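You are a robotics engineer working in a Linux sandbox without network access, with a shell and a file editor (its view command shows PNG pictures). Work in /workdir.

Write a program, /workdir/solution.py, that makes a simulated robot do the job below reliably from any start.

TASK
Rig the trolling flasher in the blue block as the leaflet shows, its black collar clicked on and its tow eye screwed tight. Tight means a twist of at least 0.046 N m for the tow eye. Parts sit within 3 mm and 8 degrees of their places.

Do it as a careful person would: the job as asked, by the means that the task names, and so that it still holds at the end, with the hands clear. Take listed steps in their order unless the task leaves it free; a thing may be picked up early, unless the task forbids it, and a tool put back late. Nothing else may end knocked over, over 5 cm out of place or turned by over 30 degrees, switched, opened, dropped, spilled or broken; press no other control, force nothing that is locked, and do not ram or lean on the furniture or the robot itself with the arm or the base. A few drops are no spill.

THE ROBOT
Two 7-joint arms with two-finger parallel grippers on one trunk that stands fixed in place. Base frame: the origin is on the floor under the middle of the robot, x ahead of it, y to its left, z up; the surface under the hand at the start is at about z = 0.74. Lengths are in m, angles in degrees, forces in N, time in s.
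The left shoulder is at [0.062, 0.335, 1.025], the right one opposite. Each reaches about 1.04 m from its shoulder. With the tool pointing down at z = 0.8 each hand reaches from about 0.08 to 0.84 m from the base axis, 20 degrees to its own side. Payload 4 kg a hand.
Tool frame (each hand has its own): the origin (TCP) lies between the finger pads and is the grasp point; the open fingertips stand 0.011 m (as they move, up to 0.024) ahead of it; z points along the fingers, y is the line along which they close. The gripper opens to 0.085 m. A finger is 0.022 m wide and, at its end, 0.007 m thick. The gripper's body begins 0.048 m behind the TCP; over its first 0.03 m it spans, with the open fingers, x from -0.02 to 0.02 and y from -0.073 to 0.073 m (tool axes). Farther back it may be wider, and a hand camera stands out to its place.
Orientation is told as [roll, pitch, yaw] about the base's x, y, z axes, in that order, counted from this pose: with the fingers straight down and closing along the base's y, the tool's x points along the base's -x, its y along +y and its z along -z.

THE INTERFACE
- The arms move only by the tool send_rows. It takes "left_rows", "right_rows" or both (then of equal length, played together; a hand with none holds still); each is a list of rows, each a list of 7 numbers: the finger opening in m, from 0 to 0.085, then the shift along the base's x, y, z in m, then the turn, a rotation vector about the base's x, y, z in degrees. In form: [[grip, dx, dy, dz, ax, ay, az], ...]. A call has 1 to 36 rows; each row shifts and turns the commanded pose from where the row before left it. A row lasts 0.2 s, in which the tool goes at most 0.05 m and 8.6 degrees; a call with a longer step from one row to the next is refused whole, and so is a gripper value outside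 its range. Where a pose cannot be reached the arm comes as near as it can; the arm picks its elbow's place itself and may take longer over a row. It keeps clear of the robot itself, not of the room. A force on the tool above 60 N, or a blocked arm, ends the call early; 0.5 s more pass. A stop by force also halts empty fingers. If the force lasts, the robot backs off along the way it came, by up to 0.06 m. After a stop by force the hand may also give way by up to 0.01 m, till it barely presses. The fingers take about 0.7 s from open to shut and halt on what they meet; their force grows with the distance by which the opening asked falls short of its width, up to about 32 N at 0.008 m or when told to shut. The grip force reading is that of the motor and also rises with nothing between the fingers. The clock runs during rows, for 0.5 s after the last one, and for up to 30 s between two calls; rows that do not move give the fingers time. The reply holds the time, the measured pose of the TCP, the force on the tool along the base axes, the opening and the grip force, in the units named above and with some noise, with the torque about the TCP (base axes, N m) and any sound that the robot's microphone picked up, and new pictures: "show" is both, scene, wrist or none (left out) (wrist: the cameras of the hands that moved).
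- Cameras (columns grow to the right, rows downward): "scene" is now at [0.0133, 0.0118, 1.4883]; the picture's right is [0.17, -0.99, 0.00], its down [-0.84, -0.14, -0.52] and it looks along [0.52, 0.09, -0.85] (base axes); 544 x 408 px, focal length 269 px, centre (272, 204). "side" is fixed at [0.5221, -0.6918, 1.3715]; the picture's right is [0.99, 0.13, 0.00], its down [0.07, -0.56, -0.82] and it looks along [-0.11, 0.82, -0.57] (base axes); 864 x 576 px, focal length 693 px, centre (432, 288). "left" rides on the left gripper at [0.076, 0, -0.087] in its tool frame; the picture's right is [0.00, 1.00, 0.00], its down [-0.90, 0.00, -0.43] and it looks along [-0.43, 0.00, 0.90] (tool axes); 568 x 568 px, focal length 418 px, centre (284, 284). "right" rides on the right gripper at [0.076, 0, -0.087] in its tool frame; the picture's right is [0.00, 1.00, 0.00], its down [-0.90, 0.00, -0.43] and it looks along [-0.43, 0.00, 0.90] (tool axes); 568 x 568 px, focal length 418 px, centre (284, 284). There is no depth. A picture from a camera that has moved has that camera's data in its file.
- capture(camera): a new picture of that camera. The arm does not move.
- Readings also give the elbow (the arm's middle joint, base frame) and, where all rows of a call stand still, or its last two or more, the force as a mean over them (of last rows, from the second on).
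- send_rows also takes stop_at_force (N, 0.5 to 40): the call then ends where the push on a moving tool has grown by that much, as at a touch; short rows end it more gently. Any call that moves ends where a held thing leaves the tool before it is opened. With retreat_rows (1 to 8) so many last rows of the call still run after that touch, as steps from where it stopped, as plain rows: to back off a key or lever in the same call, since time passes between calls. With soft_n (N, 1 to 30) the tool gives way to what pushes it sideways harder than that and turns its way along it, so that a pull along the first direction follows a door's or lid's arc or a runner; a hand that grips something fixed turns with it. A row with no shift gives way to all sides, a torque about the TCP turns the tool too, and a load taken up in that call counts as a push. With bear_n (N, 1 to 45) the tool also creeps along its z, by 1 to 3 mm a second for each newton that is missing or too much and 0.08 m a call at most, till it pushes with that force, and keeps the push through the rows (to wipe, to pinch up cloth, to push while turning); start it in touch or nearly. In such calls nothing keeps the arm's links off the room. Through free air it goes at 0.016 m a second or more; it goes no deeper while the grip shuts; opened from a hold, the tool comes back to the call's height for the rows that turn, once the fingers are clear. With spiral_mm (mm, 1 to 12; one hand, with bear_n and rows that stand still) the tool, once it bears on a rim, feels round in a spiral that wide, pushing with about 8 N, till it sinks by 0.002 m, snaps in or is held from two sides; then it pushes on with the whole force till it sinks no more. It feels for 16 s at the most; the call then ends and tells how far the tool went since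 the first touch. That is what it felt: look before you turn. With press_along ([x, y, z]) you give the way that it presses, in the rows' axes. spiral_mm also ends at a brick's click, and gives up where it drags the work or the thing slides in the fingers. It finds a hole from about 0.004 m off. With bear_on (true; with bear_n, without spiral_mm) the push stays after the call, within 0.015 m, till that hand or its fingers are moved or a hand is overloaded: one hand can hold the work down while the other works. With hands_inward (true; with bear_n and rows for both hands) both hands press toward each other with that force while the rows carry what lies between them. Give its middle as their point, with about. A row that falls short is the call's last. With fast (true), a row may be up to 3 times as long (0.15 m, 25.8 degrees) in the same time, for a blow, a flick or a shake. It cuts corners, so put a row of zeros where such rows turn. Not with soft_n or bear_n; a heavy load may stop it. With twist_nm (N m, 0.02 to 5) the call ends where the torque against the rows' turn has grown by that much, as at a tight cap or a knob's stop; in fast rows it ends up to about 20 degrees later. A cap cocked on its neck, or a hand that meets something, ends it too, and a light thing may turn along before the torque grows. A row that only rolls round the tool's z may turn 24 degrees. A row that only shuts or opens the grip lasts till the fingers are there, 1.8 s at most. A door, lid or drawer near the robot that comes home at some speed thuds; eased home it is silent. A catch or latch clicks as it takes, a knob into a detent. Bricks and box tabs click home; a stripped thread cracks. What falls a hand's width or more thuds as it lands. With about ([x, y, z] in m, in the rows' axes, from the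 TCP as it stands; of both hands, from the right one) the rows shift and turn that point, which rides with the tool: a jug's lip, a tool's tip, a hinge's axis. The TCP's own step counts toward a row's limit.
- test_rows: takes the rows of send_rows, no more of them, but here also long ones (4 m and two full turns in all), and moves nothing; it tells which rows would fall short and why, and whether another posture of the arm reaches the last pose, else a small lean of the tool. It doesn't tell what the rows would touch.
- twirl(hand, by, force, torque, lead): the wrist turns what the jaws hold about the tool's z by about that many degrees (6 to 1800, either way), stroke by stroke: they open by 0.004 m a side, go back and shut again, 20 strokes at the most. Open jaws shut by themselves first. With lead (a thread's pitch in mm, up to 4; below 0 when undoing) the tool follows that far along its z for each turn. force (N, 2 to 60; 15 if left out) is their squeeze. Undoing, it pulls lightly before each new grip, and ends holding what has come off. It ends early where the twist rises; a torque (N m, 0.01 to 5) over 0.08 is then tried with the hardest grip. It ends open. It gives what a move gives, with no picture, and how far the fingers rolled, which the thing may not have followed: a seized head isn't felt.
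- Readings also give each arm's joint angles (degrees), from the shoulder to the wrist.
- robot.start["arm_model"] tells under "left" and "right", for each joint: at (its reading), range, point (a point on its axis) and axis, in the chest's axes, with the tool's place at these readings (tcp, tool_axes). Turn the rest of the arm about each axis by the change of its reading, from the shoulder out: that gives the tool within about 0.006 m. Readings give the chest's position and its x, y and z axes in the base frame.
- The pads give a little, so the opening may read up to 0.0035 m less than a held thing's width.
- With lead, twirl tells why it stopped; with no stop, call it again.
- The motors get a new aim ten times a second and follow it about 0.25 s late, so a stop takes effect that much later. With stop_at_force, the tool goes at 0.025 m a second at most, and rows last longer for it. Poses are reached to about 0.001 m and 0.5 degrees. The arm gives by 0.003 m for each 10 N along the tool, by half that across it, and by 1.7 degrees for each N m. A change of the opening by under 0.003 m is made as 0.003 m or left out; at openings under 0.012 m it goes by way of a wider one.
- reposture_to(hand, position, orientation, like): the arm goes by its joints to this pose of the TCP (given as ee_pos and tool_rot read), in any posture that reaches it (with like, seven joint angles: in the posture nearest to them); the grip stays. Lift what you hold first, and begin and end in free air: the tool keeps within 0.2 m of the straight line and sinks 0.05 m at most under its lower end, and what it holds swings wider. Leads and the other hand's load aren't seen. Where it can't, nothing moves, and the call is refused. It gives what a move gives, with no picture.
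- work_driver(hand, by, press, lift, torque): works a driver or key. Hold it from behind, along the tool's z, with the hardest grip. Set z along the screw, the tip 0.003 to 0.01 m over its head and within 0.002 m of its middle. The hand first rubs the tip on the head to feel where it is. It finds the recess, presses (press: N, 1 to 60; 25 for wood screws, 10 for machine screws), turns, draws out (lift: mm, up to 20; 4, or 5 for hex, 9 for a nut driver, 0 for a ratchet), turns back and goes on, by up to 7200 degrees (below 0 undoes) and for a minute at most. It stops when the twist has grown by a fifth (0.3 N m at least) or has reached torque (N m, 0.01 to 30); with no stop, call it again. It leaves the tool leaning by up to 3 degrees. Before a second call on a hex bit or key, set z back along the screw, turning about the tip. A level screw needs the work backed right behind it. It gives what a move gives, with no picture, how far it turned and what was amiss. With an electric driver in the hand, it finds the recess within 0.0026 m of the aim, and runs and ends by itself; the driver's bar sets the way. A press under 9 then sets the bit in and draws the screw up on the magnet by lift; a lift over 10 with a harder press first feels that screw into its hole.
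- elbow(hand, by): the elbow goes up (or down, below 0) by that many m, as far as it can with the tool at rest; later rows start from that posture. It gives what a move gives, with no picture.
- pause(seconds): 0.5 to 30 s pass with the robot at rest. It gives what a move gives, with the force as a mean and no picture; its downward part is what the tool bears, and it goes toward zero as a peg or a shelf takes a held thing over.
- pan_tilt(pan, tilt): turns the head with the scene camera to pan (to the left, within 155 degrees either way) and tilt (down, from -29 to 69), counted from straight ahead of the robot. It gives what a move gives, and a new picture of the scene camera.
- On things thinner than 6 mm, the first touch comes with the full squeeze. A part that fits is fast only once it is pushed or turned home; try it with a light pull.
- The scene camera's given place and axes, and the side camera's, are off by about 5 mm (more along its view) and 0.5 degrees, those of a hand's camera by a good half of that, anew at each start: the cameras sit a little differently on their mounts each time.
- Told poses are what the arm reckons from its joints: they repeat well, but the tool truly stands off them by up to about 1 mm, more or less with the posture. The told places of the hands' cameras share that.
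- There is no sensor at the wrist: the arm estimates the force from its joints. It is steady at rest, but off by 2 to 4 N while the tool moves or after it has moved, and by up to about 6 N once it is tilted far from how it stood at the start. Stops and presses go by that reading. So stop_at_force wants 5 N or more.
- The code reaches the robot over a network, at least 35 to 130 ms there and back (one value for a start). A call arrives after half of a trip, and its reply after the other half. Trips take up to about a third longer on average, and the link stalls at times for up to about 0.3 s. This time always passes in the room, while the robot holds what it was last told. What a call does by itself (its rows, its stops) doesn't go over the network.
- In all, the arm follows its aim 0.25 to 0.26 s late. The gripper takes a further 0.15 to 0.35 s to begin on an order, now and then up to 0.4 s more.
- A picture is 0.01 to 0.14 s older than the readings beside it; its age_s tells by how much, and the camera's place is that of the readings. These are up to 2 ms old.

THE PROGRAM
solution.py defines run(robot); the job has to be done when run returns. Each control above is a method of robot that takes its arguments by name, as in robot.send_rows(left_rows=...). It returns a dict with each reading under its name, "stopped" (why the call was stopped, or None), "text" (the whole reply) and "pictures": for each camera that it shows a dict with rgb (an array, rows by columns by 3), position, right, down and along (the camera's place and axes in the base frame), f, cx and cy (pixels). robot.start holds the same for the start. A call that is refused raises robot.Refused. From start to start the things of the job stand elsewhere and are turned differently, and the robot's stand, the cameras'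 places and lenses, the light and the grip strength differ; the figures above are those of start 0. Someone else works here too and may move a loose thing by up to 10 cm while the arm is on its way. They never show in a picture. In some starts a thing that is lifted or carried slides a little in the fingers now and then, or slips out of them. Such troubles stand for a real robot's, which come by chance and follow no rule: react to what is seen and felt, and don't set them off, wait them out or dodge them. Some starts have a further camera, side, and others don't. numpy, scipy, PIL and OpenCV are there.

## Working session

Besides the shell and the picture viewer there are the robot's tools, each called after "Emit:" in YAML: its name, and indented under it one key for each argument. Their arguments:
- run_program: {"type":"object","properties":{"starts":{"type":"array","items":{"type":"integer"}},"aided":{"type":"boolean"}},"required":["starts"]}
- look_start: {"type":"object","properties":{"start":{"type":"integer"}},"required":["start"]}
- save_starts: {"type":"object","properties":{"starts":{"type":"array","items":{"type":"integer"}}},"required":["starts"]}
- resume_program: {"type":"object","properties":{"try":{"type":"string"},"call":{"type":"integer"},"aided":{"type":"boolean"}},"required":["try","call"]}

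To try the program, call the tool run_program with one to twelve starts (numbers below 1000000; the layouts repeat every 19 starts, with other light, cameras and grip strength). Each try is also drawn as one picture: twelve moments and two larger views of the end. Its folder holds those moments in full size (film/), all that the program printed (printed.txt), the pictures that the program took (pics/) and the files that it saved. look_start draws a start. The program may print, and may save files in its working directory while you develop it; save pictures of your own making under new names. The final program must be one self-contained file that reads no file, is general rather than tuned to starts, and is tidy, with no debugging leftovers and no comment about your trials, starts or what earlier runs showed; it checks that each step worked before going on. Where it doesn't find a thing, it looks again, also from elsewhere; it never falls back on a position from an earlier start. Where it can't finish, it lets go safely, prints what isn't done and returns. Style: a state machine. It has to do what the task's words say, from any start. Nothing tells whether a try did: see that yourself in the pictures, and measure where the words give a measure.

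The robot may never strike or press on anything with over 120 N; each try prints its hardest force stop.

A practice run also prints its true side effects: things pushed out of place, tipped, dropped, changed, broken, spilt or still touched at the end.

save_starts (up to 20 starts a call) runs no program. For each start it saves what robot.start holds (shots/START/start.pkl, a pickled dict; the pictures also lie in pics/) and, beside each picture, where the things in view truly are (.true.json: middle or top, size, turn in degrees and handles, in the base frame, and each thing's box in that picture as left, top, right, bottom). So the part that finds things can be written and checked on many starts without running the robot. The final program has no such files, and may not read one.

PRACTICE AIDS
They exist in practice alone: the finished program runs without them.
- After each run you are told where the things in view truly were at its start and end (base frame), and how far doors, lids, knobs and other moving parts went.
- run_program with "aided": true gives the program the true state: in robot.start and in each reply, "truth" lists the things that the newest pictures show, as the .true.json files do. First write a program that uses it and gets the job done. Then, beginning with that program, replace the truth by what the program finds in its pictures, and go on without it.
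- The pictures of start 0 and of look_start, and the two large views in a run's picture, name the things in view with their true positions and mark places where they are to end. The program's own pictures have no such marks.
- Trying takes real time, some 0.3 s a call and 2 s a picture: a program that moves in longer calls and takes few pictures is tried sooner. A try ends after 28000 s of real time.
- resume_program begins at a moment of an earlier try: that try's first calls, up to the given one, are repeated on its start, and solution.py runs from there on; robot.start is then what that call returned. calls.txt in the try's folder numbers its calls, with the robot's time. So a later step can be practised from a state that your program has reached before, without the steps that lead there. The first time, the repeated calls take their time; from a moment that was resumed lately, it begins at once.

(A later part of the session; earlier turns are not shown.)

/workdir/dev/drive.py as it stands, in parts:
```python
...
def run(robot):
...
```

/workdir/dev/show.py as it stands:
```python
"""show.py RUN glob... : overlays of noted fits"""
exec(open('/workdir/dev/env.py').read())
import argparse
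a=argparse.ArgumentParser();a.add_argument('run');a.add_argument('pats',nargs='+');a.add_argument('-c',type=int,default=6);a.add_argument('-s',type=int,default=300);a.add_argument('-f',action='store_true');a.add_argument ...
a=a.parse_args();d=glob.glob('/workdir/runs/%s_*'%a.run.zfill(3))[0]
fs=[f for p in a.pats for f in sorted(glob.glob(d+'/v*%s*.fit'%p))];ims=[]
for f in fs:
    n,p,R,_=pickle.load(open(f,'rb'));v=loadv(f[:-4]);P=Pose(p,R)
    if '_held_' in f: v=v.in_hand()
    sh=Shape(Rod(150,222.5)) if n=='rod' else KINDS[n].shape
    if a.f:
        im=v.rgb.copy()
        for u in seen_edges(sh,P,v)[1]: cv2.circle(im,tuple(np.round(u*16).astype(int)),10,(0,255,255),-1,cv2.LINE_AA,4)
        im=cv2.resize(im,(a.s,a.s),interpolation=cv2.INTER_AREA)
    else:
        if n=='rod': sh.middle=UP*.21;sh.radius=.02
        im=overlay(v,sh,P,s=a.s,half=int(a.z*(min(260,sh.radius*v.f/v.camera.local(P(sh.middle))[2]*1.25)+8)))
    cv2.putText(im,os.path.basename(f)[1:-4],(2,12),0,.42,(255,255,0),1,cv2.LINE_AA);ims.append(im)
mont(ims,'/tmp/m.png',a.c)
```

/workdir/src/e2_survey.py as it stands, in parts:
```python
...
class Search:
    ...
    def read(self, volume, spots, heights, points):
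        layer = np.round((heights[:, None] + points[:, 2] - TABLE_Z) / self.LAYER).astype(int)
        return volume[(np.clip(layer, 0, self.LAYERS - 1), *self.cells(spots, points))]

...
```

Emit:
run_program:
  starts: [19,20,21,22,23,24,25,26,27,28,29,30]
  aided: true

```text
start 19: the program ran to its end; ended at 1567 s after 610 calls; force stops 0; side effects: none; picture: runs/019_start19/film.png
truly, at the start (base frame, m): keel weight middle [0.462, 0.298, 0.766], turned -41.0 degrees; green rig bead middle [0.575, 0.446, 0.746], turned -15.0 degrees; star bush middle [0.433, 0.359, 0.767], turned -77.0 degrees; disc star middle [0.54, 0.35, 0.779], turned -90.0 degrees; leaf carrier middle [0.536, 0.213, 0.775], turned -64.0 degrees; core tube middle [0.575, -0.065, 0.783], turned -90.0 degrees; rotor leaf middle [0.561, -0.125, 0.804], turned 0.0 degrees; rotor leaf middle [0.561, -0.17, 0.804], turned 0.0 degrees; rotor leaf middle [0.561, -0.215, 0.804], turned 0.0 degrees; rotor leaf middle [0.561, -0.26, 0.804], turned 0.0 degrees; leaf hood middle [0.34, 0.059, 0.767], turned -125.0 degrees; red rig bead middle [0.416, -0.028, 0.763], turned 78.0 degrees; nose cone middle [0.39, -0.16, 0.766], turned -90.0 degrees; green rig bead middle [0.619, -0.07, 0.763], turned 88.0 degrees; flasher shaft middle [0.45, 0.074, 0.772], turned 0.0 degrees; star collar middle [0.361, 0.366, 0.762], turned -118.0 degrees
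truly, at the end (base frame, m): keel weight middle [0.525, 0.06, 0.795], turned 180.0 degrees; star bush middle [0.525, 0.06, 0.822], turned -88.0 degrees; disc star middle [0.526, 0.06, 0.821], turned -121.0 degrees; leaf carrier middle [0.526, 0.06, 0.857], turned -91.0 degrees; core tube middle [0.655, -0.084, 0.755], turned 94.0 degrees; rotor leaf middle [0.62, -0.117, 0.759], turned -83.0 degrees; rotor leaf middle [0.561, -0.17, 0.804], turned 0.0 degrees; rotor leaf middle [0.561, -0.215, 0.804], turned 0.0 degrees; rotor leaf middle [0.561, -0.26, 0.804], turned 0.0 degrees; leaf hood middle [0.34, 0.059, 0.767], turned -125.0 degrees; red rig bead middle [0.526, 0.06, 0.835], turned 80.0 degrees; nose cone middle [0.39, -0.16, 0.766], turned -90.0 degrees; green rig bead middle [0.526, 0.06, 0.808], turned 54.0 degrees; flasher shaft middle [0.526, 0.06, 0.873], turned -90.0 degrees; star collar middle [0.525, 0.06, 0.828], turned -110.0 degrees; tow eye middle [0.603, -0.163, 0.764], turned -115.0 degrees
Step 1: the shaft does not go into the block.
Step 2: the keel weight slipped from the fingers.
The collar was pressed home, but no click was heard.
Step 9: the core tube slipped from the fingers.
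Step 9: there is no way to take the core tube.
Step 9: there is no way to take the core tube.
Step 9: the core tube is not to be seen.
Step 9: there is no way to take the core tube.
Step 9: there is no way to take the core tube.
Step 9: the core tube does not come to lie as it should.
Not done: core tube, leaf, leaf, leaf, leaf, leaf hood, red bead, nose cone, green bead, tow eye.

start 20: the program ran to its end; ended at 1144 s after 426 calls; force stops 0; side effects: none; picture: runs/019_start20/film.png
truly, at the start (base frame, m): keel weight middle [0.464, 0.27, 0.766], turned 75.0 degrees; green rig bead middle [0.551, 0.4, 0.745], turned 19.0 degrees; star bush middle [0.391, 0.238, 0.767], turned 97.0 degrees; disc star middle [0.54, 0.3, 0.779], turned -90.0 degrees; red rig bead middle [0.358, 0.023, 0.763], turned 0.0 degrees; leaf carrier middle [0.563, 0.12, 0.775], turned -177.0 degrees; core tube middle [0.575, -0.115, 0.783], turned -90.0 degrees; rotor leaf middle [0.561, -0.175, 0.804], turned 0.0 degrees; rotor leaf middle [0.561, -0.22, 0.804], turned 0.0 degrees; rotor leaf middle [0.561, -0.265, 0.804], turned 0.0 degrees; rotor leaf middle [0.561, -0.31, 0.804], turned 0.0 degrees; leaf hood middle [0.423, -0.33, 0.767], turned -134.0 degrees; red rig bead middle [0.648, -0.238, 0.745], turned -165.0 degrees; nose cone middle [0.39, -0.21, 0.766], turned -90.0 degrees; green rig bead middle [0.406, -0.022, 0.763], turned -86.0 degrees; flasher shaft middle [0.45, 0.024, 0.772], turned 0.0 degrees
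truly, at the end (base frame, m): keel weight middle [0.524, 0.01, 0.795], turned 78.0 degrees; star bush middle [0.523, 0.01, 0.822], turned 75.0 degrees; disc star middle [0.39, 0.299, 0.759], turned -52.0 degrees; red rig bead middle [0.358, 0.023, 0.763], turned 0.0 degrees; leaf carrier middle [0.563, 0.12, 0.775], turned -177.0 degrees; core tube middle [0.575, -0.115, 0.783], turned -90.0 degrees; rotor leaf middle [0.561, -0.175, 0.804], turned 0.0 degrees; rotor leaf middle [0.561, -0.22, 0.804], turned 0.0 degrees; rotor leaf middle [0.561, -0.265, 0.804], turned 0.0 degrees; rotor leaf middle [0.561, -0.31, 0.804], turned 0.0 degrees; leaf hood middle [0.423, -0.33, 0.767], turned -134.0 degrees; red rig bead middle [0.648, -0.238, 0.745], turned -165.0 degrees; nose cone middle [0.39, -0.21, 0.766], turned -90.0 degrees; green rig bead middle [0.524, 0.01, 0.808], turned -106.0 degrees; flasher shaft middle [0.522, 0.01, 0.873], turned -90.0 degrees; star collar middle [0.344, 0.363, 0.762], turned -139.0 degrees
Step 1: the shaft does not go into the block.
Step 1: the shaft does not go into the block.
Step 5: the disc star slipped from the fingers.
Step 5: the disc star is not where it was.
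Step 5: the disc star is not where it was.
Step 5: the disc star is not between the fingers.
Step 5: the disc star is not where it was.
Step 5: the disc star is not where it was.
Step 5: the disc star is not where it was.
Not done: disc star, collar, red bead, leaf carrier, core tube, leaf, leaf, leaf, leaf, leaf hood, red bead, nose cone, green bead, tow eye.

start 21: the program ran to its end; ended at 1677 s after 768 calls; force stops 0; side effects: none; picture: runs/019_start21/film.png
truly, at the start (base frame, m): keel weight middle [0.449, 0.114, 0.766], turned 41.0 degrees; green rig bead middle [0.531, 0.05, 0.763], turned -44.0 degrees; star bush middle [0.337, -0.052, 0.767], turned -133.0 degrees; disc star middle [0.54, 0.25, 0.779], turned -90.0 degrees; red rig bead middle [0.322, 0.111, 0.745], turned -58.0 degrees; leaf carrier middle [0.395, 0.32, 0.775], turned -103.0 degrees; core tube middle [0.575, -0.165, 0.783], turned -90.0 degrees; rotor leaf middle [0.561, -0.225, 0.804], turned 0.0 degrees; rotor leaf middle [0.561, -0.27, 0.804], turned 0.0 degrees; rotor leaf middle [0.561, -0.315, 0.804], turned 0.0 degrees; rotor leaf middle [0.561, -0.36, 0.804], turned 0.0 degrees; leaf hood middle [0.376, -0.328, 0.767], turned 177.0 degrees; red rig bead middle [0.418, -0.03, 0.763], turned -165.0 degrees; nose cone middle [0.39, -0.26, 0.766], turned -90.0 degrees; green rig bead middle [0.406, -0.135, 0.763], turned 108.0 degrees; flasher shaft middle [0.45, -0.026, 0.772], turned 0.0 degrees
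truly, at the end (base frame, m): keel weight middle [0.526, -0.04, 0.795], turned 35.0 degrees; green rig bead middle [0.526, -0.04, 0.808], turned -40.0 degrees; star bush middle [0.526, -0.04, 0.822], turned -103.0 degrees; disc star middle [0.526, -0.039, 0.821], turned -85.0 degrees; red rig bead middle [0.529, -0.04, 0.944], turned -50.0 degrees; leaf carrier middle [0.527, -0.04, 0.857], turned 180.0 degrees; core tube middle [0.528, -0.04, 0.9], turned -99.0 degrees; rotor leaf middle [0.529, -0.017, 0.884], turned 90.0 degrees; rotor leaf middle [0.529, -0.061, 0.884], turned -90.0 degrees; rotor leaf middle [0.506, -0.039, 0.885], turned 180.0 degrees; rotor leaf middle [0.55, -0.04, 0.884], turned 0.0 degrees; leaf hood middle [0.529, -0.04, 0.929], turned -108.0 degrees; red rig bead middle [0.527, -0.04, 0.835], turned -163.0 degrees; nose cone middle [0.529, -0.04, 0.956], turned -80.0 degrees; green rig bead middle [0.53, -0.04, 0.969], turned 129.0 degrees; flasher shaft middle [0.527, -0.04, 0.873], turned 90.0 degrees
Step 1: the shaft does not go into the block.
The collar was pressed home, but no click was heard.
Step 18: the controller broke the call off; the robot may have moved.
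Step 18: the tow eye is not to be seen.
Step 18: the tow eye is not to be seen.
Step 18: the tow eye is not to be seen.
Step 18: the tow eye is not to be seen.
Step 18: the tow eye is not to be seen.
Step 18: the tow eye is not to be seen.
Not done: tow eye.

start 22: the program ran to its end; ended at 1822 s after 789 calls; force stops 0; side effects: fl red1 on the floor; picture: runs/019_start22/film.png
truly, at the start (base frame, m): keel weight middle [0.368, 0.255, 0.766], turned -40.0 degrees; green rig bead middle [0.46, 0.118, 0.763], turned 136.0 degrees; star bush middle [0.382, 0.058, 0.767], turned 158.0 degrees; disc star middle [0.54, 0.2, 0.779], turned -90.0 degrees; red rig bead middle [0.351, 0.22, 0.763], turned 151.0 degrees; leaf carrier middle [0.315, -0.085, 0.769], turned -12.0 degrees; core tube middle [0.575, -0.215, 0.783], turned -90.0 degrees; rotor leaf middle [0.561, -0.275, 0.804], turned 0.0 degrees; rotor leaf middle [0.561, -0.32, 0.804], turned 0.0 degrees; rotor leaf middle [0.561, -0.365, 0.804], turned 0.0 degrees; rotor leaf middle [0.561, -0.41, 0.804], turned 0.0 degrees; leaf hood middle [0.354, -0.441, 0.767], turned 40.0 degrees; red rig bead middle [0.459, -0.227, 0.763], turned 17.0 degrees; nose cone middle [0.39, -0.31, 0.766], turned -90.0 degrees; green rig bead middle [0.646, -0.203, 0.745], turned 43.0 degrees; flasher shaft middle [0.45, -0.076, 0.772], turned 0.0 degrees
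truly, at the end (base frame, m): keel weight middle [0.526, -0.09, 0.795], turned -44.0 degrees; green rig bead middle [0.46, 0.118, 0.763], turned 136.0 degrees; star bush middle [0.527, -0.09, 0.822], turned 138.0 degrees; disc star middle [0.527, -0.09, 0.821], turned 1.0 degrees; red rig bead middle [0.31, 0.582, 0.006], turned -35.0 degrees; leaf carrier middle [0.528, -0.09, 0.857], turned 90.0 degrees; core tube middle [0.529, -0.09, 0.9], turned -125.0 degrees; rotor leaf middle [0.53, -0.068, 0.884], turned 90.0 degrees; rotor leaf middle [0.551, -0.09, 0.884], turned -1.0 degrees; rotor leaf middle [0.529, -0.111, 0.884], turned -90.0 degrees; rotor leaf middle [0.507, -0.089, 0.885], turned -180.0 degrees; leaf hood middle [0.53, -0.09, 0.93], turned 40.0 degrees; red rig bead middle [0.527, -0.09, 0.835], turned 54.0 degrees; nose cone middle [0.39, -0.31, 0.766], turned -90.0 degrees; green rig bead middle [0.527, -0.09, 0.808], turned -44.0 degrees; flasher shaft middle [0.528, -0.09, 0.873], turned 90.0 degrees
Step 1: the shaft does not go into the block.
Step 1: the shaft does not go into the block.
The collar was pressed home, but no click was heard.
Step 14: the leaf hood is not where it was.
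Step 15: the red bead slipped from the fingers.
Step 15: the red bead is not to be seen.
Step 15: the red bead is not to be seen.
Step 15: the red bead is not to be seen.
Step 15: the red bead is not to be seen.
Step 15: the red bead is not to be seen.
Step 15: the red bead is not to be seen.
Not done: red bead, nose cone, green bead, tow eye.

start 23: the program ran to its end; ended at 2415 s after 1012 calls; force stops 0; side effects: none; picture: runs/019_start23/film.png
truly, at the start (base frame, m): keel weight middle [0.264, 0.26, 0.766], turned 13.0 degrees; green rig bead middle [0.304, 0.158, 0.763], turned -151.0 degrees; star bush middle [0.244, 0.011, 0.767], turned 142.0 degrees; disc star middle [0.44, 0.2, 0.779], turned -90.0 degrees; red rig bead middle [0.228, -0.149, 0.745], turned -116.0 degrees; leaf carrier middle [0.471, 0.019, 0.775], turned -159.0 degrees; core tube middle [0.475, -0.215, 0.783], turned -90.0 degrees; rotor leaf middle [0.461, -0.275, 0.804], turned 0.0 degrees; rotor leaf middle [0.461, -0.32, 0.804], turned 0.0 degrees; rotor leaf middle [0.461, -0.365, 0.804], turned 0.0 degrees; rotor leaf middle [0.461, -0.41, 0.804], turned 0.0 degrees; leaf hood middle [0.349, -0.392, 0.767], turned 46.0 degrees; red rig bead middle [0.265, -0.106, 0.763], turned -90.0 degrees; nose cone middle [0.29, -0.31, 0.766], turned -90.0 degrees; green rig bead middle [0.508, -0.158, 0.763], turned 57.0 degrees; flasher shaft middle [0.35, -0.076, 0.772], turned 0.0 degrees
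truly, at the end (base frame, m): keel weight middle [0.426, -0.09, 0.795], turned 12.0 degrees; green rig bead middle [0.429, -0.09, 0.969], turned -104.0 degrees; star bush middle [0.426, -0.09, 0.822], turned 112.0 degrees; disc star middle [0.426, -0.09, 0.821], turned -90.0 degrees; red rig bead middle [0.428, -0.09, 0.944], turned -26.0 degrees; leaf carrier middle [0.427, -0.09, 0.857], turned -180.0 degrees; core tube middle [0.428, -0.09, 0.9], turned 176.0 degrees; rotor leaf middle [0.45, -0.089, 0.884], turned 0.0 degrees; rotor leaf middle [0.428, -0.068, 0.884], turned 90.0 degrees; rotor leaf middle [0.406, -0.089, 0.885], turned -180.0 degrees; rotor leaf middle [0.429, -0.112, 0.884], turned -90.0 degrees; leaf hood middle [0.428, -0.09, 0.929], turned 56.0 degrees; red rig bead middle [0.426, -0.09, 0.835], turned -73.0 degrees; nose cone middle [0.428, -0.09, 0.956], turned -73.0 degrees; green rig bead middle [0.426, -0.09, 0.808], turned 13.0 degrees; flasher shaft middle [0.427, -0.09, 0.873], turned 89.0 degrees
Step 1: the shaft does not go into the block.
Step 1: the shaft does not go into the block.
Step 1: the shaft does not go into the block.
Step 1: the shaft does not go into the block.
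The collar was pressed home, but no click was heard.
Step 13: the leaf is not to be seen.
Step 18: the tow eye does not come tight.
Step 18: the tow eye does not come to lie as it should.
Step 18: the controller broke the call off; the robot may have moved.
Step 18: the right arm cannot make way.
Step 18: the tow eye is not to be seen.
Step 18: the tow eye is not to be seen.
Step 18: the tow eye is not to be seen.
Not done: tow eye.

start 24: the program ran to its end; ended at 771 s after 375 calls; force stops 0; side effects: none; picture: runs/019_start24/film.png
truly, at the start (base frame, m): keel weight middle [0.357, 0.166, 0.766], turned 32.0 degrees; green rig bead middle [0.29, 0.337, 0.763], turned 68.0 degrees; star bush middle [0.396, 0.415, 0.767], turned -178.0 degrees; disc star middle [0.49, 0.35, 0.779], turned -90.0 degrees; red rig bead middle [0.289, -0.028, 0.763], turned -124.0 degrees; leaf carrier middle [0.553, 0.188, 0.775], turned -16.0 degrees; core tube middle [0.525, -0.065, 0.783], turned -90.0 degrees; rotor leaf middle [0.511, -0.125, 0.804], turned 0.0 degrees; rotor leaf middle [0.511, -0.17, 0.804], turned 0.0 degrees; rotor leaf middle [0.511, -0.215, 0.804], turned 0.0 degrees; rotor leaf middle [0.511, -0.26, 0.804], turned 0.0 degrees; leaf hood middle [0.311, -0.226, 0.767], turned -122.0 degrees; red rig bead middle [0.472, -0.175, 0.763], turned 83.0 degrees; nose cone middle [0.34, -0.16, 0.766], turned -90.0 degrees; green rig bead middle [0.542, -0.023, 0.763], turned 5.0 degrees; flasher shaft middle [0.4, 0.074, 0.772], turned 0.0 degrees
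truly, at the end (base frame, m): keel weight middle [0.357, 0.166, 0.766], turned 32.0 degrees; green rig bead middle [0.29, 0.337, 0.763], turned 68.0 degrees; star bush middle [0.396, 0.415, 0.767], turned -178.0 degrees; disc star middle [0.49, 0.35, 0.779], turned -90.0 degrees; red rig bead middle [0.289, -0.028, 0.763], turned -124.0 degrees; leaf carrier middle [0.553, 0.188, 0.775], turned -16.0 degrees; core tube middle [0.525, -0.065, 0.783], turned -90.0 degrees; rotor leaf middle [0.511, -0.125, 0.804], turned 0.0 degrees; rotor leaf middle [0.511, -0.17, 0.804], turned 0.0 degrees; rotor leaf middle [0.511, -0.215, 0.804], turned 0.0 degrees; rotor leaf middle [0.511, -0.26, 0.804], turned 0.0 degrees; leaf hood middle [0.311, -0.226, 0.767], turned -122.0 degrees; red rig bead middle [0.472, -0.175, 0.763], turned 83.0 degrees; nose cone middle [0.34, -0.16, 0.766], turned -90.0 degrees; green rig bead middle [0.542, -0.023, 0.763], turned 5.0 degrees; flasher shaft middle [0.4, 0.073, 0.772], turned 1.0 degrees
Step 1: the shaft does not go into the block.
Step 1: the shaft does not go into the block.
Step 1: the shaft does not go into the block.
Step 1: the shaft does not go into the block.
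Step 1: the shaft does not go into the block.
Step 1: the shaft does not go into the block.
Step 1: the shaft does not go into the block.
Not done: shaft, keel weight, green bead, star bush, disc star, collar, red bead, leaf carrier, core tube, leaf, leaf, leaf, leaf, leaf hood, red bead, nose cone, green bead, tow eye.

start 25: the program ran to its end; ended at 2590 s after 1014 calls; force stops 0; side effects: none; picture: runs/019_start25/film.png
truly, at the start (base frame, m): keel weight middle [0.447, 0.09, 0.766], turned 5.0 degrees; green rig bead middle [0.305, 0.14, 0.763], turned -51.0 degrees; star bush middle [0.352, 0.157, 0.767], turned 86.0 degrees; disc star middle [0.49, 0.25, 0.779], turned -90.0 degrees; red rig bead middle [0.289, 0.004, 0.763], turned -118.0 degrees; leaf carrier middle [0.546, 0.124, 0.775], turned -80.0 degrees; core tube middle [0.525, -0.165, 0.783], turned -90.0 degrees; rotor leaf middle [0.511, -0.225, 0.804], turned 0.0 degrees; rotor leaf middle [0.511, -0.27, 0.804], turned 0.0 degrees; rotor leaf middle [0.511, -0.315, 0.804], turned 0.0 degrees; rotor leaf middle [0.511, -0.36, 0.804], turned 0.0 degrees; leaf hood middle [0.275, -0.277, 0.763], turned 1.0 degrees; red rig bead middle [0.437, -0.136, 0.763], turned -171.0 degrees; nose cone middle [0.34, -0.26, 0.766], turned -90.0 degrees; green rig bead middle [0.495, 0.032, 0.763], turned -90.0 degrees; flasher shaft middle [0.4, -0.026, 0.772], turned 0.0 degrees
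truly, at the end (base frame, m): keel weight middle [0.475, -0.04, 0.795], turned -10.0 degrees; green rig bead middle [0.472, -0.04, 0.969], turned -13.0 degrees; star bush middle [0.474, -0.04, 0.822], turned 107.0 degrees; disc star middle [0.475, -0.04, 0.821], turned -92.0 degrees; red rig bead middle [0.472, -0.04, 0.944], turned -78.0 degrees; leaf carrier middle [0.474, -0.04, 0.857], turned -92.0 degrees; core tube middle [0.473, -0.04, 0.9], turned -177.0 degrees; rotor leaf middle [0.495, -0.04, 0.884], turned -2.0 degrees; rotor leaf middle [0.473, -0.017, 0.884], turned 88.0 degrees; rotor leaf middle [0.472, -0.061, 0.884], turned -92.0 degrees; rotor leaf middle [0.451, -0.038, 0.884], turned 178.0 degrees; leaf hood middle [0.472, -0.04, 0.929], turned 78.0 degrees; red rig bead middle [0.474, -0.04, 0.835], turned 159.0 degrees; nose cone middle [0.472, -0.04, 0.956], turned -81.0 degrees; green rig bead middle [0.475, -0.04, 0.808], turned -53.0 degrees; flasher shaft middle [0.474, -0.04, 0.873], turned 89.0 degrees
Step 2: the keel weight is not between the fingers.
Step 2: the keel weight slipped from the fingers.
Step 3: there is no way to take the green bead.
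Step 6: the collar does not go down to its place.
Step 6: the collar does not go down to its place.
The collar was pressed home, but no click was heard.
Step 14: the leaf hood is not between the fingers.
Step 14: the leaf hood is not between the fingers.
Step 18: the controller broke the call off; the robot may have moved.
Step 18: the tow eye is not to be seen.
Step 18: the tow eye is not to be seen.
Step 18: the tow eye is not to be seen.
Step 18: the tow eye is not to be seen.
Step 18: the tow eye is not to be seen.
Step 18: the tow eye is not to be seen.
Not done: tow eye.

start 26: the program ran to its end; ended at 2251 s after 745 calls; force stops 0; side effects: none; picture: runs/019_start26/film.png
truly, at the start (base frame, m): keel weight middle [0.311, 0.343, 0.766], turned 65.0 degrees; green rig bead middle [0.238, -0.089, 0.763], turned -26.0 degrees; star bush middle [0.21, 0.188, 0.75], turned 142.0 degrees; disc star middle [0.44, 0.3, 0.779], turned -90.0 degrees; red rig bead middle [0.343, 0.35, 0.763], turned -161.0 degrees; leaf carrier middle [0.493, 0.162, 0.775], turned -56.0 degrees; core tube middle [0.475, -0.115, 0.783], turned -90.0 degrees; rotor leaf middle [0.461, -0.175, 0.804], turned 0.0 degrees; rotor leaf middle [0.461, -0.22, 0.804], turned 0.0 degrees; rotor leaf middle [0.461, -0.265, 0.804], turned 0.0 degrees; rotor leaf middle [0.461, -0.31, 0.804], turned 0.0 degrees; leaf hood middle [0.275, -0.271, 0.767], turned 16.0 degrees; red rig bead middle [0.489, -0.048, 0.763], turned -167.0 degrees; nose cone middle [0.29, -0.21, 0.766], turned -90.0 degrees; green rig bead middle [0.399, -0.078, 0.763], turned 81.0 degrees; flasher shaft middle [0.35, 0.024, 0.772], turned 0.0 degrees
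truly, at the end (base frame, m): keel weight middle [0.424, 0.01, 0.795], turned 140.0 degrees; green rig bead middle [0.238, -0.089, 0.763], turned -26.0 degrees; star bush middle [0.351, -0.111, 0.768], turned 115.0 degrees; disc star middle [0.44, 0.3, 0.779], turned -90.0 degrees; red rig bead middle [0.343, 0.35, 0.763], turned -161.0 degrees; leaf carrier middle [0.493, 0.162, 0.775], turned -56.0 degrees; core tube middle [0.475, -0.115, 0.783], turned -90.0 degrees; rotor leaf middle [0.461, -0.175, 0.804], turned 0.0 degrees; rotor leaf middle [0.461, -0.22, 0.804], turned 0.0 degrees; rotor leaf middle [0.461, -0.265, 0.804], turned 0.0 degrees; rotor leaf middle [0.461, -0.31, 0.804], turned 0.0 degrees; leaf hood middle [0.275, -0.271, 0.767], turned 16.0 degrees; red rig bead middle [0.489, -0.048, 0.763], turned -167.0 degrees; nose cone middle [0.29, -0.21, 0.766], turned -90.0 degrees; green rig bead middle [0.424, 0.011, 0.808], turned -64.0 degrees; flasher shaft middle [0.422, 0.011, 0.873], turned -90.0 degrees
Step 1: the shaft does not go into the block.
Step 1: the shaft does not go into the block.
Step 4: the star bush does not come to lie as it should.
Step 4: the star bush does not come to lie as it should.
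Step 4: the star bush does not come to lie as it should.
Step 4: the star bush does not come to lie as it should.
Step 4: the star bush does not come to lie as it should.
Step 4: the star bush does not come to lie as it should.
Step 4: the star bush does not come to lie as it should.
Not done: star bush, disc star, collar, red bead, leaf carrier, core tube, leaf, leaf, leaf, leaf, leaf hood, red bead, nose cone, green bead, tow eye.

start 27: the program ran to its end; ended at 1923 s after 725 calls; force stops 0; side effects: none; picture: runs/019_start27/film.png
truly, at the start (base frame, m): keel weight middle [0.356, 0.228, 0.766], turned 151.0 degrees; green rig bead middle [0.495, 0.001, 0.763], turned 25.0 degrees; star bush middle [0.283, 0.054, 0.767], turned 145.0 degrees; disc star middle [0.44, 0.2, 0.779], turned -90.0 degrees; red rig bead middle [0.257, -0.14, 0.763], turned 46.0 degrees; leaf carrier middle [0.455, 0.065, 0.775], turned -90.0 degrees; core tube middle [0.475, -0.215, 0.783], turned -90.0 degrees; rotor leaf middle [0.461, -0.275, 0.804], turned 0.0 degrees; rotor leaf middle [0.461, -0.32, 0.804], turned 0.0 degrees; rotor leaf middle [0.461, -0.365, 0.804], turned 0.0 degrees; rotor leaf middle [0.461, -0.41, 0.804], turned 0.0 degrees; leaf hood middle [0.287, -0.434, 0.767], turned -166.0 degrees; red rig bead middle [0.41, -0.356, 0.763], turned -23.0 degrees; nose cone middle [0.29, -0.31, 0.766], turned -90.0 degrees; green rig bead middle [0.531, -0.224, 0.763], turned 67.0 degrees; flasher shaft middle [0.35, -0.076, 0.772], turned 0.0 degrees
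truly, at the end (base frame, m): keel weight middle [0.424, -0.089, 0.795], turned -162.0 degrees; green rig bead middle [0.447, -0.178, 0.763], turned -180.0 degrees; star bush middle [0.423, -0.089, 0.812], turned 74.0 degrees; disc star middle [0.423, -0.089, 0.811], turned -89.0 degrees; red rig bead middle [0.423, -0.089, 0.825], turned 75.0 degrees; leaf carrier middle [0.422, -0.089, 0.847], turned -90.0 degrees; core tube middle [0.421, -0.089, 0.89], turned -174.0 degrees; rotor leaf middle [0.443, -0.089, 0.875], turned 0.0 degrees; rotor leaf middle [0.491, -0.258, 0.761], turned -3.0 degrees; rotor leaf middle [0.461, -0.365, 0.804], turned 0.0 degrees; rotor leaf middle [0.461, -0.41, 0.804], turned 0.0 degrees; leaf hood middle [0.287, -0.434, 0.767], turned -166.0 degrees; red rig bead middle [0.41, -0.356, 0.763], turned -23.0 degrees; nose cone middle [0.29, -0.31, 0.766], turned -90.0 degrees; green rig bead middle [0.531, -0.224, 0.763], turned 67.0 degrees; flasher shaft middle [0.422, -0.089, 0.873], turned 90.0 degrees
Step 1: the shaft does not go into the block.
Step 1: the shaft does not go into the block.
Step 1: the shaft does not go into the block.
Step 3: the green bead slipped from the fingers.
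The collar was pressed home, but no click was heard.
Step 11: the leaf slipped from the fingers.
Step 11: the leaf is not between the fingers.
Step 11: there is no way to take the leaf.
Step 11: there is no way to take the leaf.
Step 11: there is no way to take the leaf.
Step 11: the leaf does not come to lie as it should.
Step 11: there is no way to take the leaf.
Not done: leaf, leaf, leaf, leaf hood, red bead, nose cone, green bead, tow eye.

start 28: the program ran to its end; ended at 1931 s after 834 calls; force stops 0; side effects: none; picture: runs/019_start28/film.png
truly, at the start (base frame, m): keel weight middle [0.4, -0.181, 0.766], turned 133.0 degrees; green rig bead middle [0.443, 0.121, 0.763], turned 105.0 degrees; star bush middle [0.432, 0.325, 0.767], turned -100.0 degrees; disc star middle [0.59, 0.25, 0.779], turned -90.0 degrees; red rig bead middle [0.495, 0.156, 0.763], turned 49.0 degrees; leaf carrier middle [0.583, 0.13, 0.775], turned -109.0 degrees; core tube middle [0.625, -0.165, 0.783], turned -90.0 degrees; rotor leaf middle [0.611, -0.225, 0.804], turned 0.0 degrees; rotor leaf middle [0.611, -0.27, 0.804], turned 0.0 degrees; rotor leaf middle [0.611, -0.315, 0.804], turned 0.0 degrees; rotor leaf middle [0.611, -0.36, 0.804], turned 0.0 degrees; leaf hood middle [0.522, -0.332, 0.767], turned -133.0 degrees; red rig bead middle [0.697, -0.216, 0.745], turned -178.0 degrees; nose cone middle [0.44, -0.26, 0.765], turned -90.0 degrees; green rig bead middle [0.647, -0.318, 0.763], turned -73.0 degrees; flasher shaft middle [0.5, -0.026, 0.772], turned 0.0 degrees
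truly, at the end (base frame, m): keel weight middle [0.576, -0.04, 0.795], turned 98.0 degrees; green rig bead middle [0.577, -0.04, 0.808], turned 80.0 degrees; star bush middle [0.577, -0.04, 0.822], turned -145.0 degrees; disc star middle [0.577, -0.04, 0.821], turned -115.0 degrees; red rig bead middle [0.577, -0.04, 0.835], turned -25.0 degrees; leaf carrier middle [0.578, -0.04, 0.857], turned 2.0 degrees; core tube middle [0.579, -0.04, 0.9], turned 119.0 degrees; rotor leaf middle [0.579, -0.017, 0.884], turned 92.0 degrees; rotor leaf middle [0.601, -0.039, 0.884], turned 2.0 degrees; rotor leaf middle [0.557, -0.04, 0.885], turned -178.0 degrees; rotor leaf middle [0.58, -0.061, 0.884], turned -88.0 degrees; leaf hood middle [0.579, -0.039, 0.929], turned -75.0 degrees; red rig bead middle [0.58, -0.039, 0.944], turned 51.0 degrees; nose cone middle [0.58, -0.039, 0.956], turned -95.0 degrees; green rig bead middle [0.58, -0.039, 0.969], turned -68.0 degrees; flasher shaft middle [0.578, -0.039, 0.873], turned 90.0 degrees
Step 2: the keel weight is not where it was.
The collar was pressed home, but no click was heard.
Step 12: the leaf is not between the fingers.
Step 13: the leaf slipped from the fingers.
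Step 18: the controller broke the call off; the robot may have moved.
Step 18: the tow eye is not to be seen.
Step 18: the tow eye is not to be seen.
Step 18: the tow eye is not to be seen.
Step 18: the tow eye is not to be seen.
Step 18: the tow eye is not to be seen.
Step 18: the tow eye is not to be seen.
Not done: tow eye.

start 29: the program ran to its end; ended at 1602 s after 682 calls; force stops 0; side effects: none; picture: runs/019_start29/film.png
truly, at the start (base frame, m): keel weight middle [0.38, 0.381, 0.766], turned -37.0 degrees; green rig bead middle [0.514, 0.17, 0.763], turned -171.0 degrees; star bush middle [0.552, 0.419, 0.767], turned 96.0 degrees; disc star middle [0.54, 0.35, 0.779], turned -90.0 degrees; red rig bead middle [0.42, 0.215, 0.763], turned -175.0 degrees; leaf carrier middle [0.598, 0.176, 0.775], turned -120.0 degrees; core tube middle [0.575, -0.065, 0.783], turned -90.0 degrees; rotor leaf middle [0.561, -0.125, 0.804], turned 0.0 degrees; rotor leaf middle [0.561, -0.17, 0.804], turned 0.0 degrees; rotor leaf middle [0.561, -0.215, 0.804], turned 0.0 degrees; rotor leaf middle [0.561, -0.26, 0.804], turned 0.0 degrees; leaf hood middle [0.481, -0.262, 0.767], turned 57.0 degrees; red rig bead middle [0.475, -0.142, 0.763], turned 171.0 degrees; nose cone middle [0.39, -0.16, 0.766], turned -90.0 degrees; green rig bead middle [0.371, 0.109, 0.763], turned 71.0 degrees; flasher shaft middle [0.45, 0.074, 0.772], turned 0.0 degrees
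truly, at the end (base frame, m): keel weight middle [0.524, 0.06, 0.795], turned 0.0 degrees; green rig bead middle [0.524, 0.06, 0.808], turned -167.0 degrees; star bush middle [0.524, 0.06, 0.822], turned 67.0 degrees; disc star middle [0.524, 0.06, 0.821], turned -91.0 degrees; red rig bead middle [0.524, 0.06, 0.835], turned 172.0 degrees; leaf carrier middle [0.523, 0.061, 0.857], turned -178.0 degrees; core tube middle [0.522, 0.061, 0.9], turned -175.0 degrees; rotor leaf middle [0.5, 0.06, 0.884], turned -178.0 degrees; rotor leaf middle [0.561, -0.169, 0.804], turned 0.0 degrees; rotor leaf middle [0.52, 0.083, 0.884], turned 92.0 degrees; rotor leaf middle [0.561, -0.26, 0.804], turned -1.0 degrees; leaf hood middle [0.481, -0.262, 0.767], turned 57.0 degrees; red rig bead middle [0.475, -0.142, 0.763], turned 171.0 degrees; nose cone middle [0.39, -0.16, 0.766], turned -90.0 degrees; green rig bead middle [0.371, 0.109, 0.763], turned 71.0 degrees; flasher shaft middle [0.523, 0.06, 0.873], turned -90.0 degrees
Step 1: the shaft does not go into the block.
Step 5: the disc star does not come to lie as it should.
The collar was pressed home, but no click was heard.
Step 12: the leaf does not go into its slot.
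Step 12: the leaf does not go into its slot.
Step 12: the leaf does not go into its slot.
Step 12: the leaf does not go into its slot.
Step 12: the leaf does not go into its slot.
Step 12: the leaf does not go into its slot.
Step 12: there is no way to take the leaf.
Not done: leaf, leaf, leaf hood, red bead, nose cone, green bead, tow eye.

start 30: the program ran to its end; ended at 1024 s after 442 calls; force stops 0; side effects: none; picture: runs/019_start30/film.png
truly, at the start (base frame, m): keel weight middle [0.472, 0.139, 0.766], turned -98.0 degrees; green rig bead middle [0.435, 0.232, 0.763], turned -30.0 degrees; star bush middle [0.472, 0.072, 0.767], turned 102.0 degrees; disc star middle [0.54, 0.2, 0.779], turned -90.0 degrees; red rig bead middle [0.341, 0.012, 0.763], turned -132.0 degrees; leaf carrier middle [0.317, -0.078, 0.768], turned -48.0 degrees; core tube middle [0.575, -0.215, 0.783], turned -90.0 degrees; rotor leaf middle [0.561, -0.275, 0.804], turned 0.0 degrees; rotor leaf middle [0.561, -0.32, 0.804], turned 0.0 degrees; rotor leaf middle [0.561, -0.365, 0.804], turned 0.0 degrees; rotor leaf middle [0.561, -0.41, 0.804], turned 0.0 degrees; leaf hood middle [0.469, -0.372, 0.767], turned -37.0 degrees; red rig bead middle [0.539, -0.211, 0.763], turned 55.0 degrees; nose cone middle [0.39, -0.31, 0.766], turned -90.0 degrees; green rig bead middle [0.455, -0.291, 0.763], turned -14.0 degrees; flasher shaft middle [0.45, -0.076, 0.772], turned 0.0 degrees
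truly, at the end (base frame, m): keel weight middle [0.526, -0.09, 0.795], turned -110.0 degrees; green rig bead middle [0.435, 0.232, 0.763], turned -30.0 degrees; star bush middle [0.527, -0.09, 0.822], turned 97.0 degrees; disc star middle [0.527, -0.09, 0.821], turned -91.0 degrees; red rig bead middle [0.341, 0.012, 0.763], turned -132.0 degrees; leaf carrier middle [0.528, -0.09, 0.857], turned 88.0 degrees; core tube middle [0.529, -0.09, 0.9], turned -113.0 degrees; rotor leaf middle [0.529, -0.069, 0.884], turned 89.0 degrees; rotor leaf middle [0.56, -0.32, 0.804], turned 0.0 degrees; rotor leaf middle [0.559, -0.365, 0.804], turned 1.0 degrees; rotor leaf middle [0.559, -0.41, 0.804], turned 0.0 degrees; leaf hood middle [0.469, -0.372, 0.767], turned -37.0 degrees; red rig bead middle [0.527, -0.09, 0.835], turned 16.0 degrees; nose cone middle [0.39, -0.31, 0.766], turned -90.0 degrees; green rig bead middle [0.526, -0.09, 0.808], turned -49.0 degrees; flasher shaft middle [0.528, -0.09, 0.873], turned 90.0 degrees
Step 5: the disc star slipped from the fingers.
The collar was pressed home, but no click was heard.
Step 11: the right arm finds no way.
Step 11: the right arm finds no way.
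Step 11: the right arm finds no way.
Step 11: the right arm finds no way.
Step 11: the right arm finds no way.
Step 11: the right arm finds no way.
Step 11: the right arm finds no way.
Not done: leaf, leaf, leaf, leaf hood, red bead, nose cone, green bead, tow eye.
```

```bash
cd /workdir; grep -v survey runs/019_start24/log.txt | head -32 | cut -c1-220; for s in 19 20 21 22 23 24 25 26 27 28 29 30; do echo "-- $s"; grep -E "located shaft|block block" runs/019_start$s/log.txt | grep -v survey | head -3 | cut -c1-200; done
```

```text
    mount 0.99 r t 0.0 [ 0.4449 -0.116   1.0875] [-180    0] F [-0.2, 0.1, 0.1] o 0.0852   
    mount 1.00 l t 0.0 [0.4058 0.2158 1.1065] [-180    0] F [0.3, 0.0, 0.2] o 0.0852   
== ck 16 next_part 0 None t 46.0
== ck 16 approach 0 shaft t 46.0
#021 located shaft [0.3994 0.1389 0.7725] lean 90.1 yaw 6.6 d [ 0.4  0.3 -0.8] rot [-0.1 -1.   0.3] share 0.689 TRUE err [-0.3 -0.6  0.3] tilt 90 yaw 0.0
== ck 20 approach 0 shaft t 84.5
== ck 20 take 0 shaft t 84.5
    shut l t 91.3 [0.3989 0.1326 0.788 ] [-90 -32] F [-1.7, 4.3, -0.8] o 0.004 [-0.2 -0.2  0.2]  
#022 held shaft [0.0029 0.     0.0165] lean 122.0 yaw 0.1 d [0. 0. 0.] rot [0. 0. 0.] share 0.000 TRUE err [ 0.3 -0.2 -0.1] tilt 90 yaw 0.0
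== ck 25 stand_shaft 0 shaft t 93.0
#023 block block [0.4746 0.0605 0.7588] lean 0.6 yaw 89.8 d [ 0.5 -0.1 -0.2] rot [ 0.  -0.  -0.1] share 0.868 
    in l t 114.5 [0.4748 0.0767 0.8321] [-90  59] F [0.5, 4.0, 2.6] o 0.004 [ 0.  -0.1 -0.8] stopped in row 8 (left hand): the force  
    in l t 119.4 [0.4751 0.0768 0.8321] [-90  59] F [0.2, -0.8, 0.9] o 0.004 [ 0.3  0.  -0.8] stopped in row 7 (left hand): the force  
    in l t 126.0 [0.4751 0.076  0.8324] [-90  58] F [0.0, 2.0, 0.3] o 0.004 [ 0.3 -0.8 -0.5] stopped in row 7 (left hand): the force  
    in l t 132.7 [0.4741 0.0765 0.8323] [-90  59] F [-0.8, 2.1, 1.2] o 0.004 [-0.7 -0.3 -0.6] stopped in row 7 (left hand): the force  
    in l t 139.3 [0.4754 0.0768 0.8321] [-90  59] F [0.4, 2.4, 1.5] o 0.004 [ 0.6  0.  -0.8] stopped in row 7 (left hand): the force  
    in l t 147.6 [0.475  0.0792 0.8343] [-90  58] F [-0.8, 4.0, 0.6] o 0.004 [0.2 2.4 1.4] stopped in row 6 (left hand): the force  
    in l t 157.5 [0.4743 0.0749 0.8337] [-90  59] F [1.5, 3.9, -0.5] o 0.004 [-0.5 -1.9  0.8] stopped in row 6 (left hand): the force  
!! Step 1: the shaft does not go into the block.
== ck 62 recover 0 shaft t 158.5
== ck 63 stand_shaft 0 shaft t 159.8
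#024 block block [0.4747 0.0605 0.7585] lean 0.6 yaw 90.1 d [ 0.2  0.1 -0.3] rot [0.  0.  0.3] share 0.878 
    in l t 171.3 [0.475  0.0772 0.832 ] [-90  59] F [-0.1, 1.4, 1.6] o 0.004 [ 0.2  0.4 -0.6] stopped in row 7 (left hand): the force  
    in l t 181.4 [0.4748 0.0773 0.8322] [-90  59] F [3.3, 0.9, 1.9] o 0.004 [-0.   0.5 -0.4] stopped in row 6 (left hand): the force  
    in l t 188.1 [0.4752 0.0758 0.8323] [-90  58] F [0.3, 3.0, 1.9] o 0.004 [ 0.4 -1.  -0.3] stopped in row 7 (left hand): the force  
    in l t 194.7 [0.4745 0.0769 0.8321] [-90  59] F [-1.5, 3.7, 1.7] o 0.004 [-0.3  0.1 -0.5] stopped in row 7 (left hand): the force  
    in l t 201.4 [0.4755 0.0767 0.8319] [-90  59] F [-0.5, 4.3, -0.3] o 0.004 [ 0.7 -0.1 -0.7] stopped in row 8 (left hand): the force  
    in l t 209.8 [0.4749 0.0796 0.834 ] [-90  59] F [1.8, 0.8, 1.9] o 0.004 [0.1 2.8 1.4] stopped in row 6 (left hand): the force  
    in l t 218.0 [0.475  0.0757 0.8321] [-90  58] F [0.6, 3.5, 3.8] o 0.004 [ 0.2 -1.1 -0.5] stopped in row 7 (left hand): the force  
!! Step 1: the shaft does not go into the block.
== ck 99 recover 0 shaft t 219.0
== ck 100 stand_shaft 0 shaft t 220.3
-- 19
#021 located shaft [0.4499 0.1392 0.7724] lean 89.8 yaw -7.8 d [1.3 0.5 1. ] rot [ 0.2 -1.1  0.1] share 0.718 TRUE err [ 0.  -0.3  0.6] tilt 90 yaw 0.0
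#023 block block [0.5251 0.0602 0.758 ] lean 0.2 yaw 89.8 d [ 0.7  1.3 -0. ] rot [ 0. -0. -0.] share 0.966 
#024 block block [0.525  0.0604 0.7581] lean 0.2 yaw 89.9 d [-0.1  0.2  0. ] rot [-0.   0.   0.1] share 0.922 
-- 20
#021 located shaft [0.4496 0.0887 0.7725] lean 89.8 yaw -7.2 d [ 0.4  0.4 -0.4] rot [-0.3 -1.   0.3] share 0.637 TRUE err [-0.1 -0.8  0.7] tilt 90 yaw 0.0
#023 block block [0.5249 0.0114 0.7602] lean 0.2 yaw 90.0 d [ 0.2  1.8 -0.1] rot [0.  0.  0.3] share 0.826 
#024 block block [0.5249 0.0112 0.7601] lean 0.2 yaw 89.9 d [ 0.  -0.2 -0.1] rot [ 0.  -0.  -0.1] share 0.777 
-- 21
#021 located shaft [0.4486 0.0393 0.7721] lean 90.1 yaw 4.9 d [-0.2  0.2 -1.1] rot [-0.2 -0.7  0.1] share 0.620 TRUE err [-1.3 -0.2 -0. ] tilt 90 yaw 0.0
#023 block block [ 0.5241 -0.0398  0.7599] lean 0.7 yaw 90.1 d [-0.5 -0.3 -0.2] rot [-0.  -0.   0.1] share 0.823 
#024 block block [ 0.5241 -0.0394  0.7597] lean 0.7 yaw 90.2 d [-0.   0.3 -0.2] rot [-0.  0.  0.] share 0.868 
-- 22
#041 located shaft [ 0.4498 -0.0104  0.7719] lean 89.9 yaw -3.1 d [ 0.6  0.5 -0.2] rot [-0. -1.  0.] share 0.669 TRUE err [-0.2  0.1 -0. ] tilt 90 yaw 0.0
#043 block block [ 0.525  -0.0911  0.7593] lean 0.4 yaw 90.1 d [ 0.1 -1.4 -0.2] rot [-0.   0.   0.1] share 0.855 
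#044 block block [ 0.5253 -0.0911  0.7591] lean 0.4 yaw 90.1 d [ 0.3  0.  -0.2] rot [-0.  0. -0.] share 0.853 
-- 23
#021 located shaft [ 0.3501 -0.0113  0.7723] lean 90.0 yaw 2.8 d [ 0.6 -0.1  0.3] rot [-0.2 -0.6  0.1] share 0.712 TRUE err [-0.  -0.8  0.3] tilt 90 yaw 0.0
#023 block block [ 0.4255 -0.092   0.7594] lean 0.2 yaw 90.0 d [ 0.7 -1.9 -0.2] rot [-0.  -0.   0.3] share 0.822 
#024 block block [ 0.4254 -0.0921  0.7593] lean 0.2 yaw 89.9 d [-0.1 -0.1 -0.1] rot [-0.   0.  -0.1] share 0.838 
-- 24
#021 located shaft [0.3994 0.1389 0.7725] lean 90.1 yaw 6.6 d [ 0.4  0.3 -0.8] rot [-0.1 -1.   0.3] share 0.689 TRUE err [-0.3 -0.6  0.3] tilt 90 yaw 0.0
#023 block block [0.4746 0.0605 0.7588] lean 0.6 yaw 89.8 d [ 0.5 -0.1 -0.2] rot [ 0.  -0.  -0.1] share 0.868 
#024 block block [0.4747 0.0605 0.7585] lean 0.6 yaw 90.1 d [ 0.2  0.1 -0.3] rot [0.  0.  0.3] share 0.878 
-- 25
#021 located shaft [0.3996 0.0393 0.7725] lean 89.9 yaw -8.4 d [ 1.4  0.2 -0. ] rot [-0.5 -0.8  0.2] share 0.732 TRUE err [-0.3 -0.2  0.7] tilt 90 yaw 0.0
#023 block block [ 0.4747 -0.0414  0.7593] lean 0.7 yaw 90.2 d [ 0.9 -1.9 -0.1] rot [-0.  -0.   0.1] share 0.784 
-- 26
#021 located shaft [0.3491 0.0888 0.772 ] lean 89.7 yaw -15.6 d [-0.5  0.9  0. ] rot [-0.4 -0.9  0.5] share 0.642 TRUE err [-0.6 -0.7  0.4] tilt 90 yaw 0.0
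#023 block block [0.425  0.0112 0.759 ] lean 1.4 yaw 90.2 d [-0.2 -0.2 -0.2] rot [ 0.  -0.   0.1] share 0.758 
#024 block block [0.425  0.0111 0.7588] lean 1.4 yaw 90.2 d [-0.  -0.1 -0.2] rot [ 0. -0. -0.] share 0.798 
-- 27
#021 located shaft [ 0.3502 -0.0122  0.7728] lean 90.0 yaw -2.0 d [ 0.6 -0.5 -0.1] rot [-0.4 -0.8 -0. ] share 0.693 TRUE err [ 0.2 -1.7  0.8] tilt 90 yaw 0.0
#023 block block [ 0.4254 -0.0907  0.7582] lean 0.9 yaw 89.9 d [-0.2 -1.6 -0.1] rot [-0.  0.  0.] share 0.913 
#024 block block [ 0.4257 -0.0908  0.7581] lean 0.9 yaw 90.0 d [ 0.2 -0.1 -0.1] rot [-0.  -0.   0.1] share 0.916 
-- 28
#021 located shaft [0.4997 0.0398 0.7721] lean 90.0 yaw 0.5 d [0.9 0.5 0.1] rot [ 0.  -0.9  0.1] share 0.703 TRUE err [-0.3  0.3  0.1] tilt 90 yaw 0.0
#023 block block [ 0.5749 -0.0408  0.7591] lean 0.5 yaw 90.0 d [ 0.5 -1.4 -0.1] rot [-0.  -0.   0.2] share 0.863 
-- 29
#021 located shaft [0.4493 0.1389 0.7718] lean 89.7 yaw -20.9 d [0.9 0.4 0.1] rot [-0.3 -0.8  0.3] share 0.741 TRUE err [-0.3 -0.6  0.1] tilt 90 yaw 0.0
#023 block block [0.5258 0.0633 0.7593] lean 0.1 yaw 90.2 d [ 2.   3.7 -0.1] rot [0.  0.  0.9] share 0.793 
#024 block block [0.5263 0.0631 0.7592] lean 0.1 yaw 90.2 d [ 0.4 -0.2 -0.2] rot [ 0.  0. -0.] share 0.803 
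-- 30
#021 located shaft [ 0.4492 -0.0116  0.7722] lean 90.1 yaw 4.8 d [ 0.4 -0.1  0. ] rot [-0.2 -0.9  0.2] share 0.678 TRUE err [-0.6 -1.1  0.1] tilt 90 yaw 0.0
#023 block block [ 0.5245 -0.0914  0.7592] lean 0.0 yaw 90.0 d [ 0.1 -0.8 -0.1] rot [-0.  -0.   0.2] share 0.855 
```

```bash
cd /workdir && python3 - <<'E'
s=open('dev/show.py').read()
s=s.replace("d=glob.glob('/workdir/runs/%s_*'%a.run.zfill(3))[0]","r,_,st=a.run.partition(':');ds=[d for x in (st.split(',') if st else ['*']) for d in sorted(glob.glob('/workdir/runs/%s_start%s'%(r.zfill(3),x)))]")
s=s.replace("fs=[f for p in a.pats for f in sorted(glob.glob(d+'/v*%s*.fit'%p))]","fs=[f for d in ds for f in sorted({f for p in a.pats for f in glob.glob(d+'/v*%s*.fit'%p)})[:a.n]]")
s=s.replace("a=a.parse_args()","a.add_argument('-n',type=int,default=99);a=a.parse_args()")
s=s.replace("os.path.basename(f)[1:-4],","f.split('_start')[1].split('/')[0]+' '+os.path.basename(f)[1:-4],")
open('dev/show.py','w').write(s)
E
python3 dev/show.py 19:24,23,25,30 _block_ -n 1 -c 2 -s 600 -z 0.7
```

```text
(no output)
```

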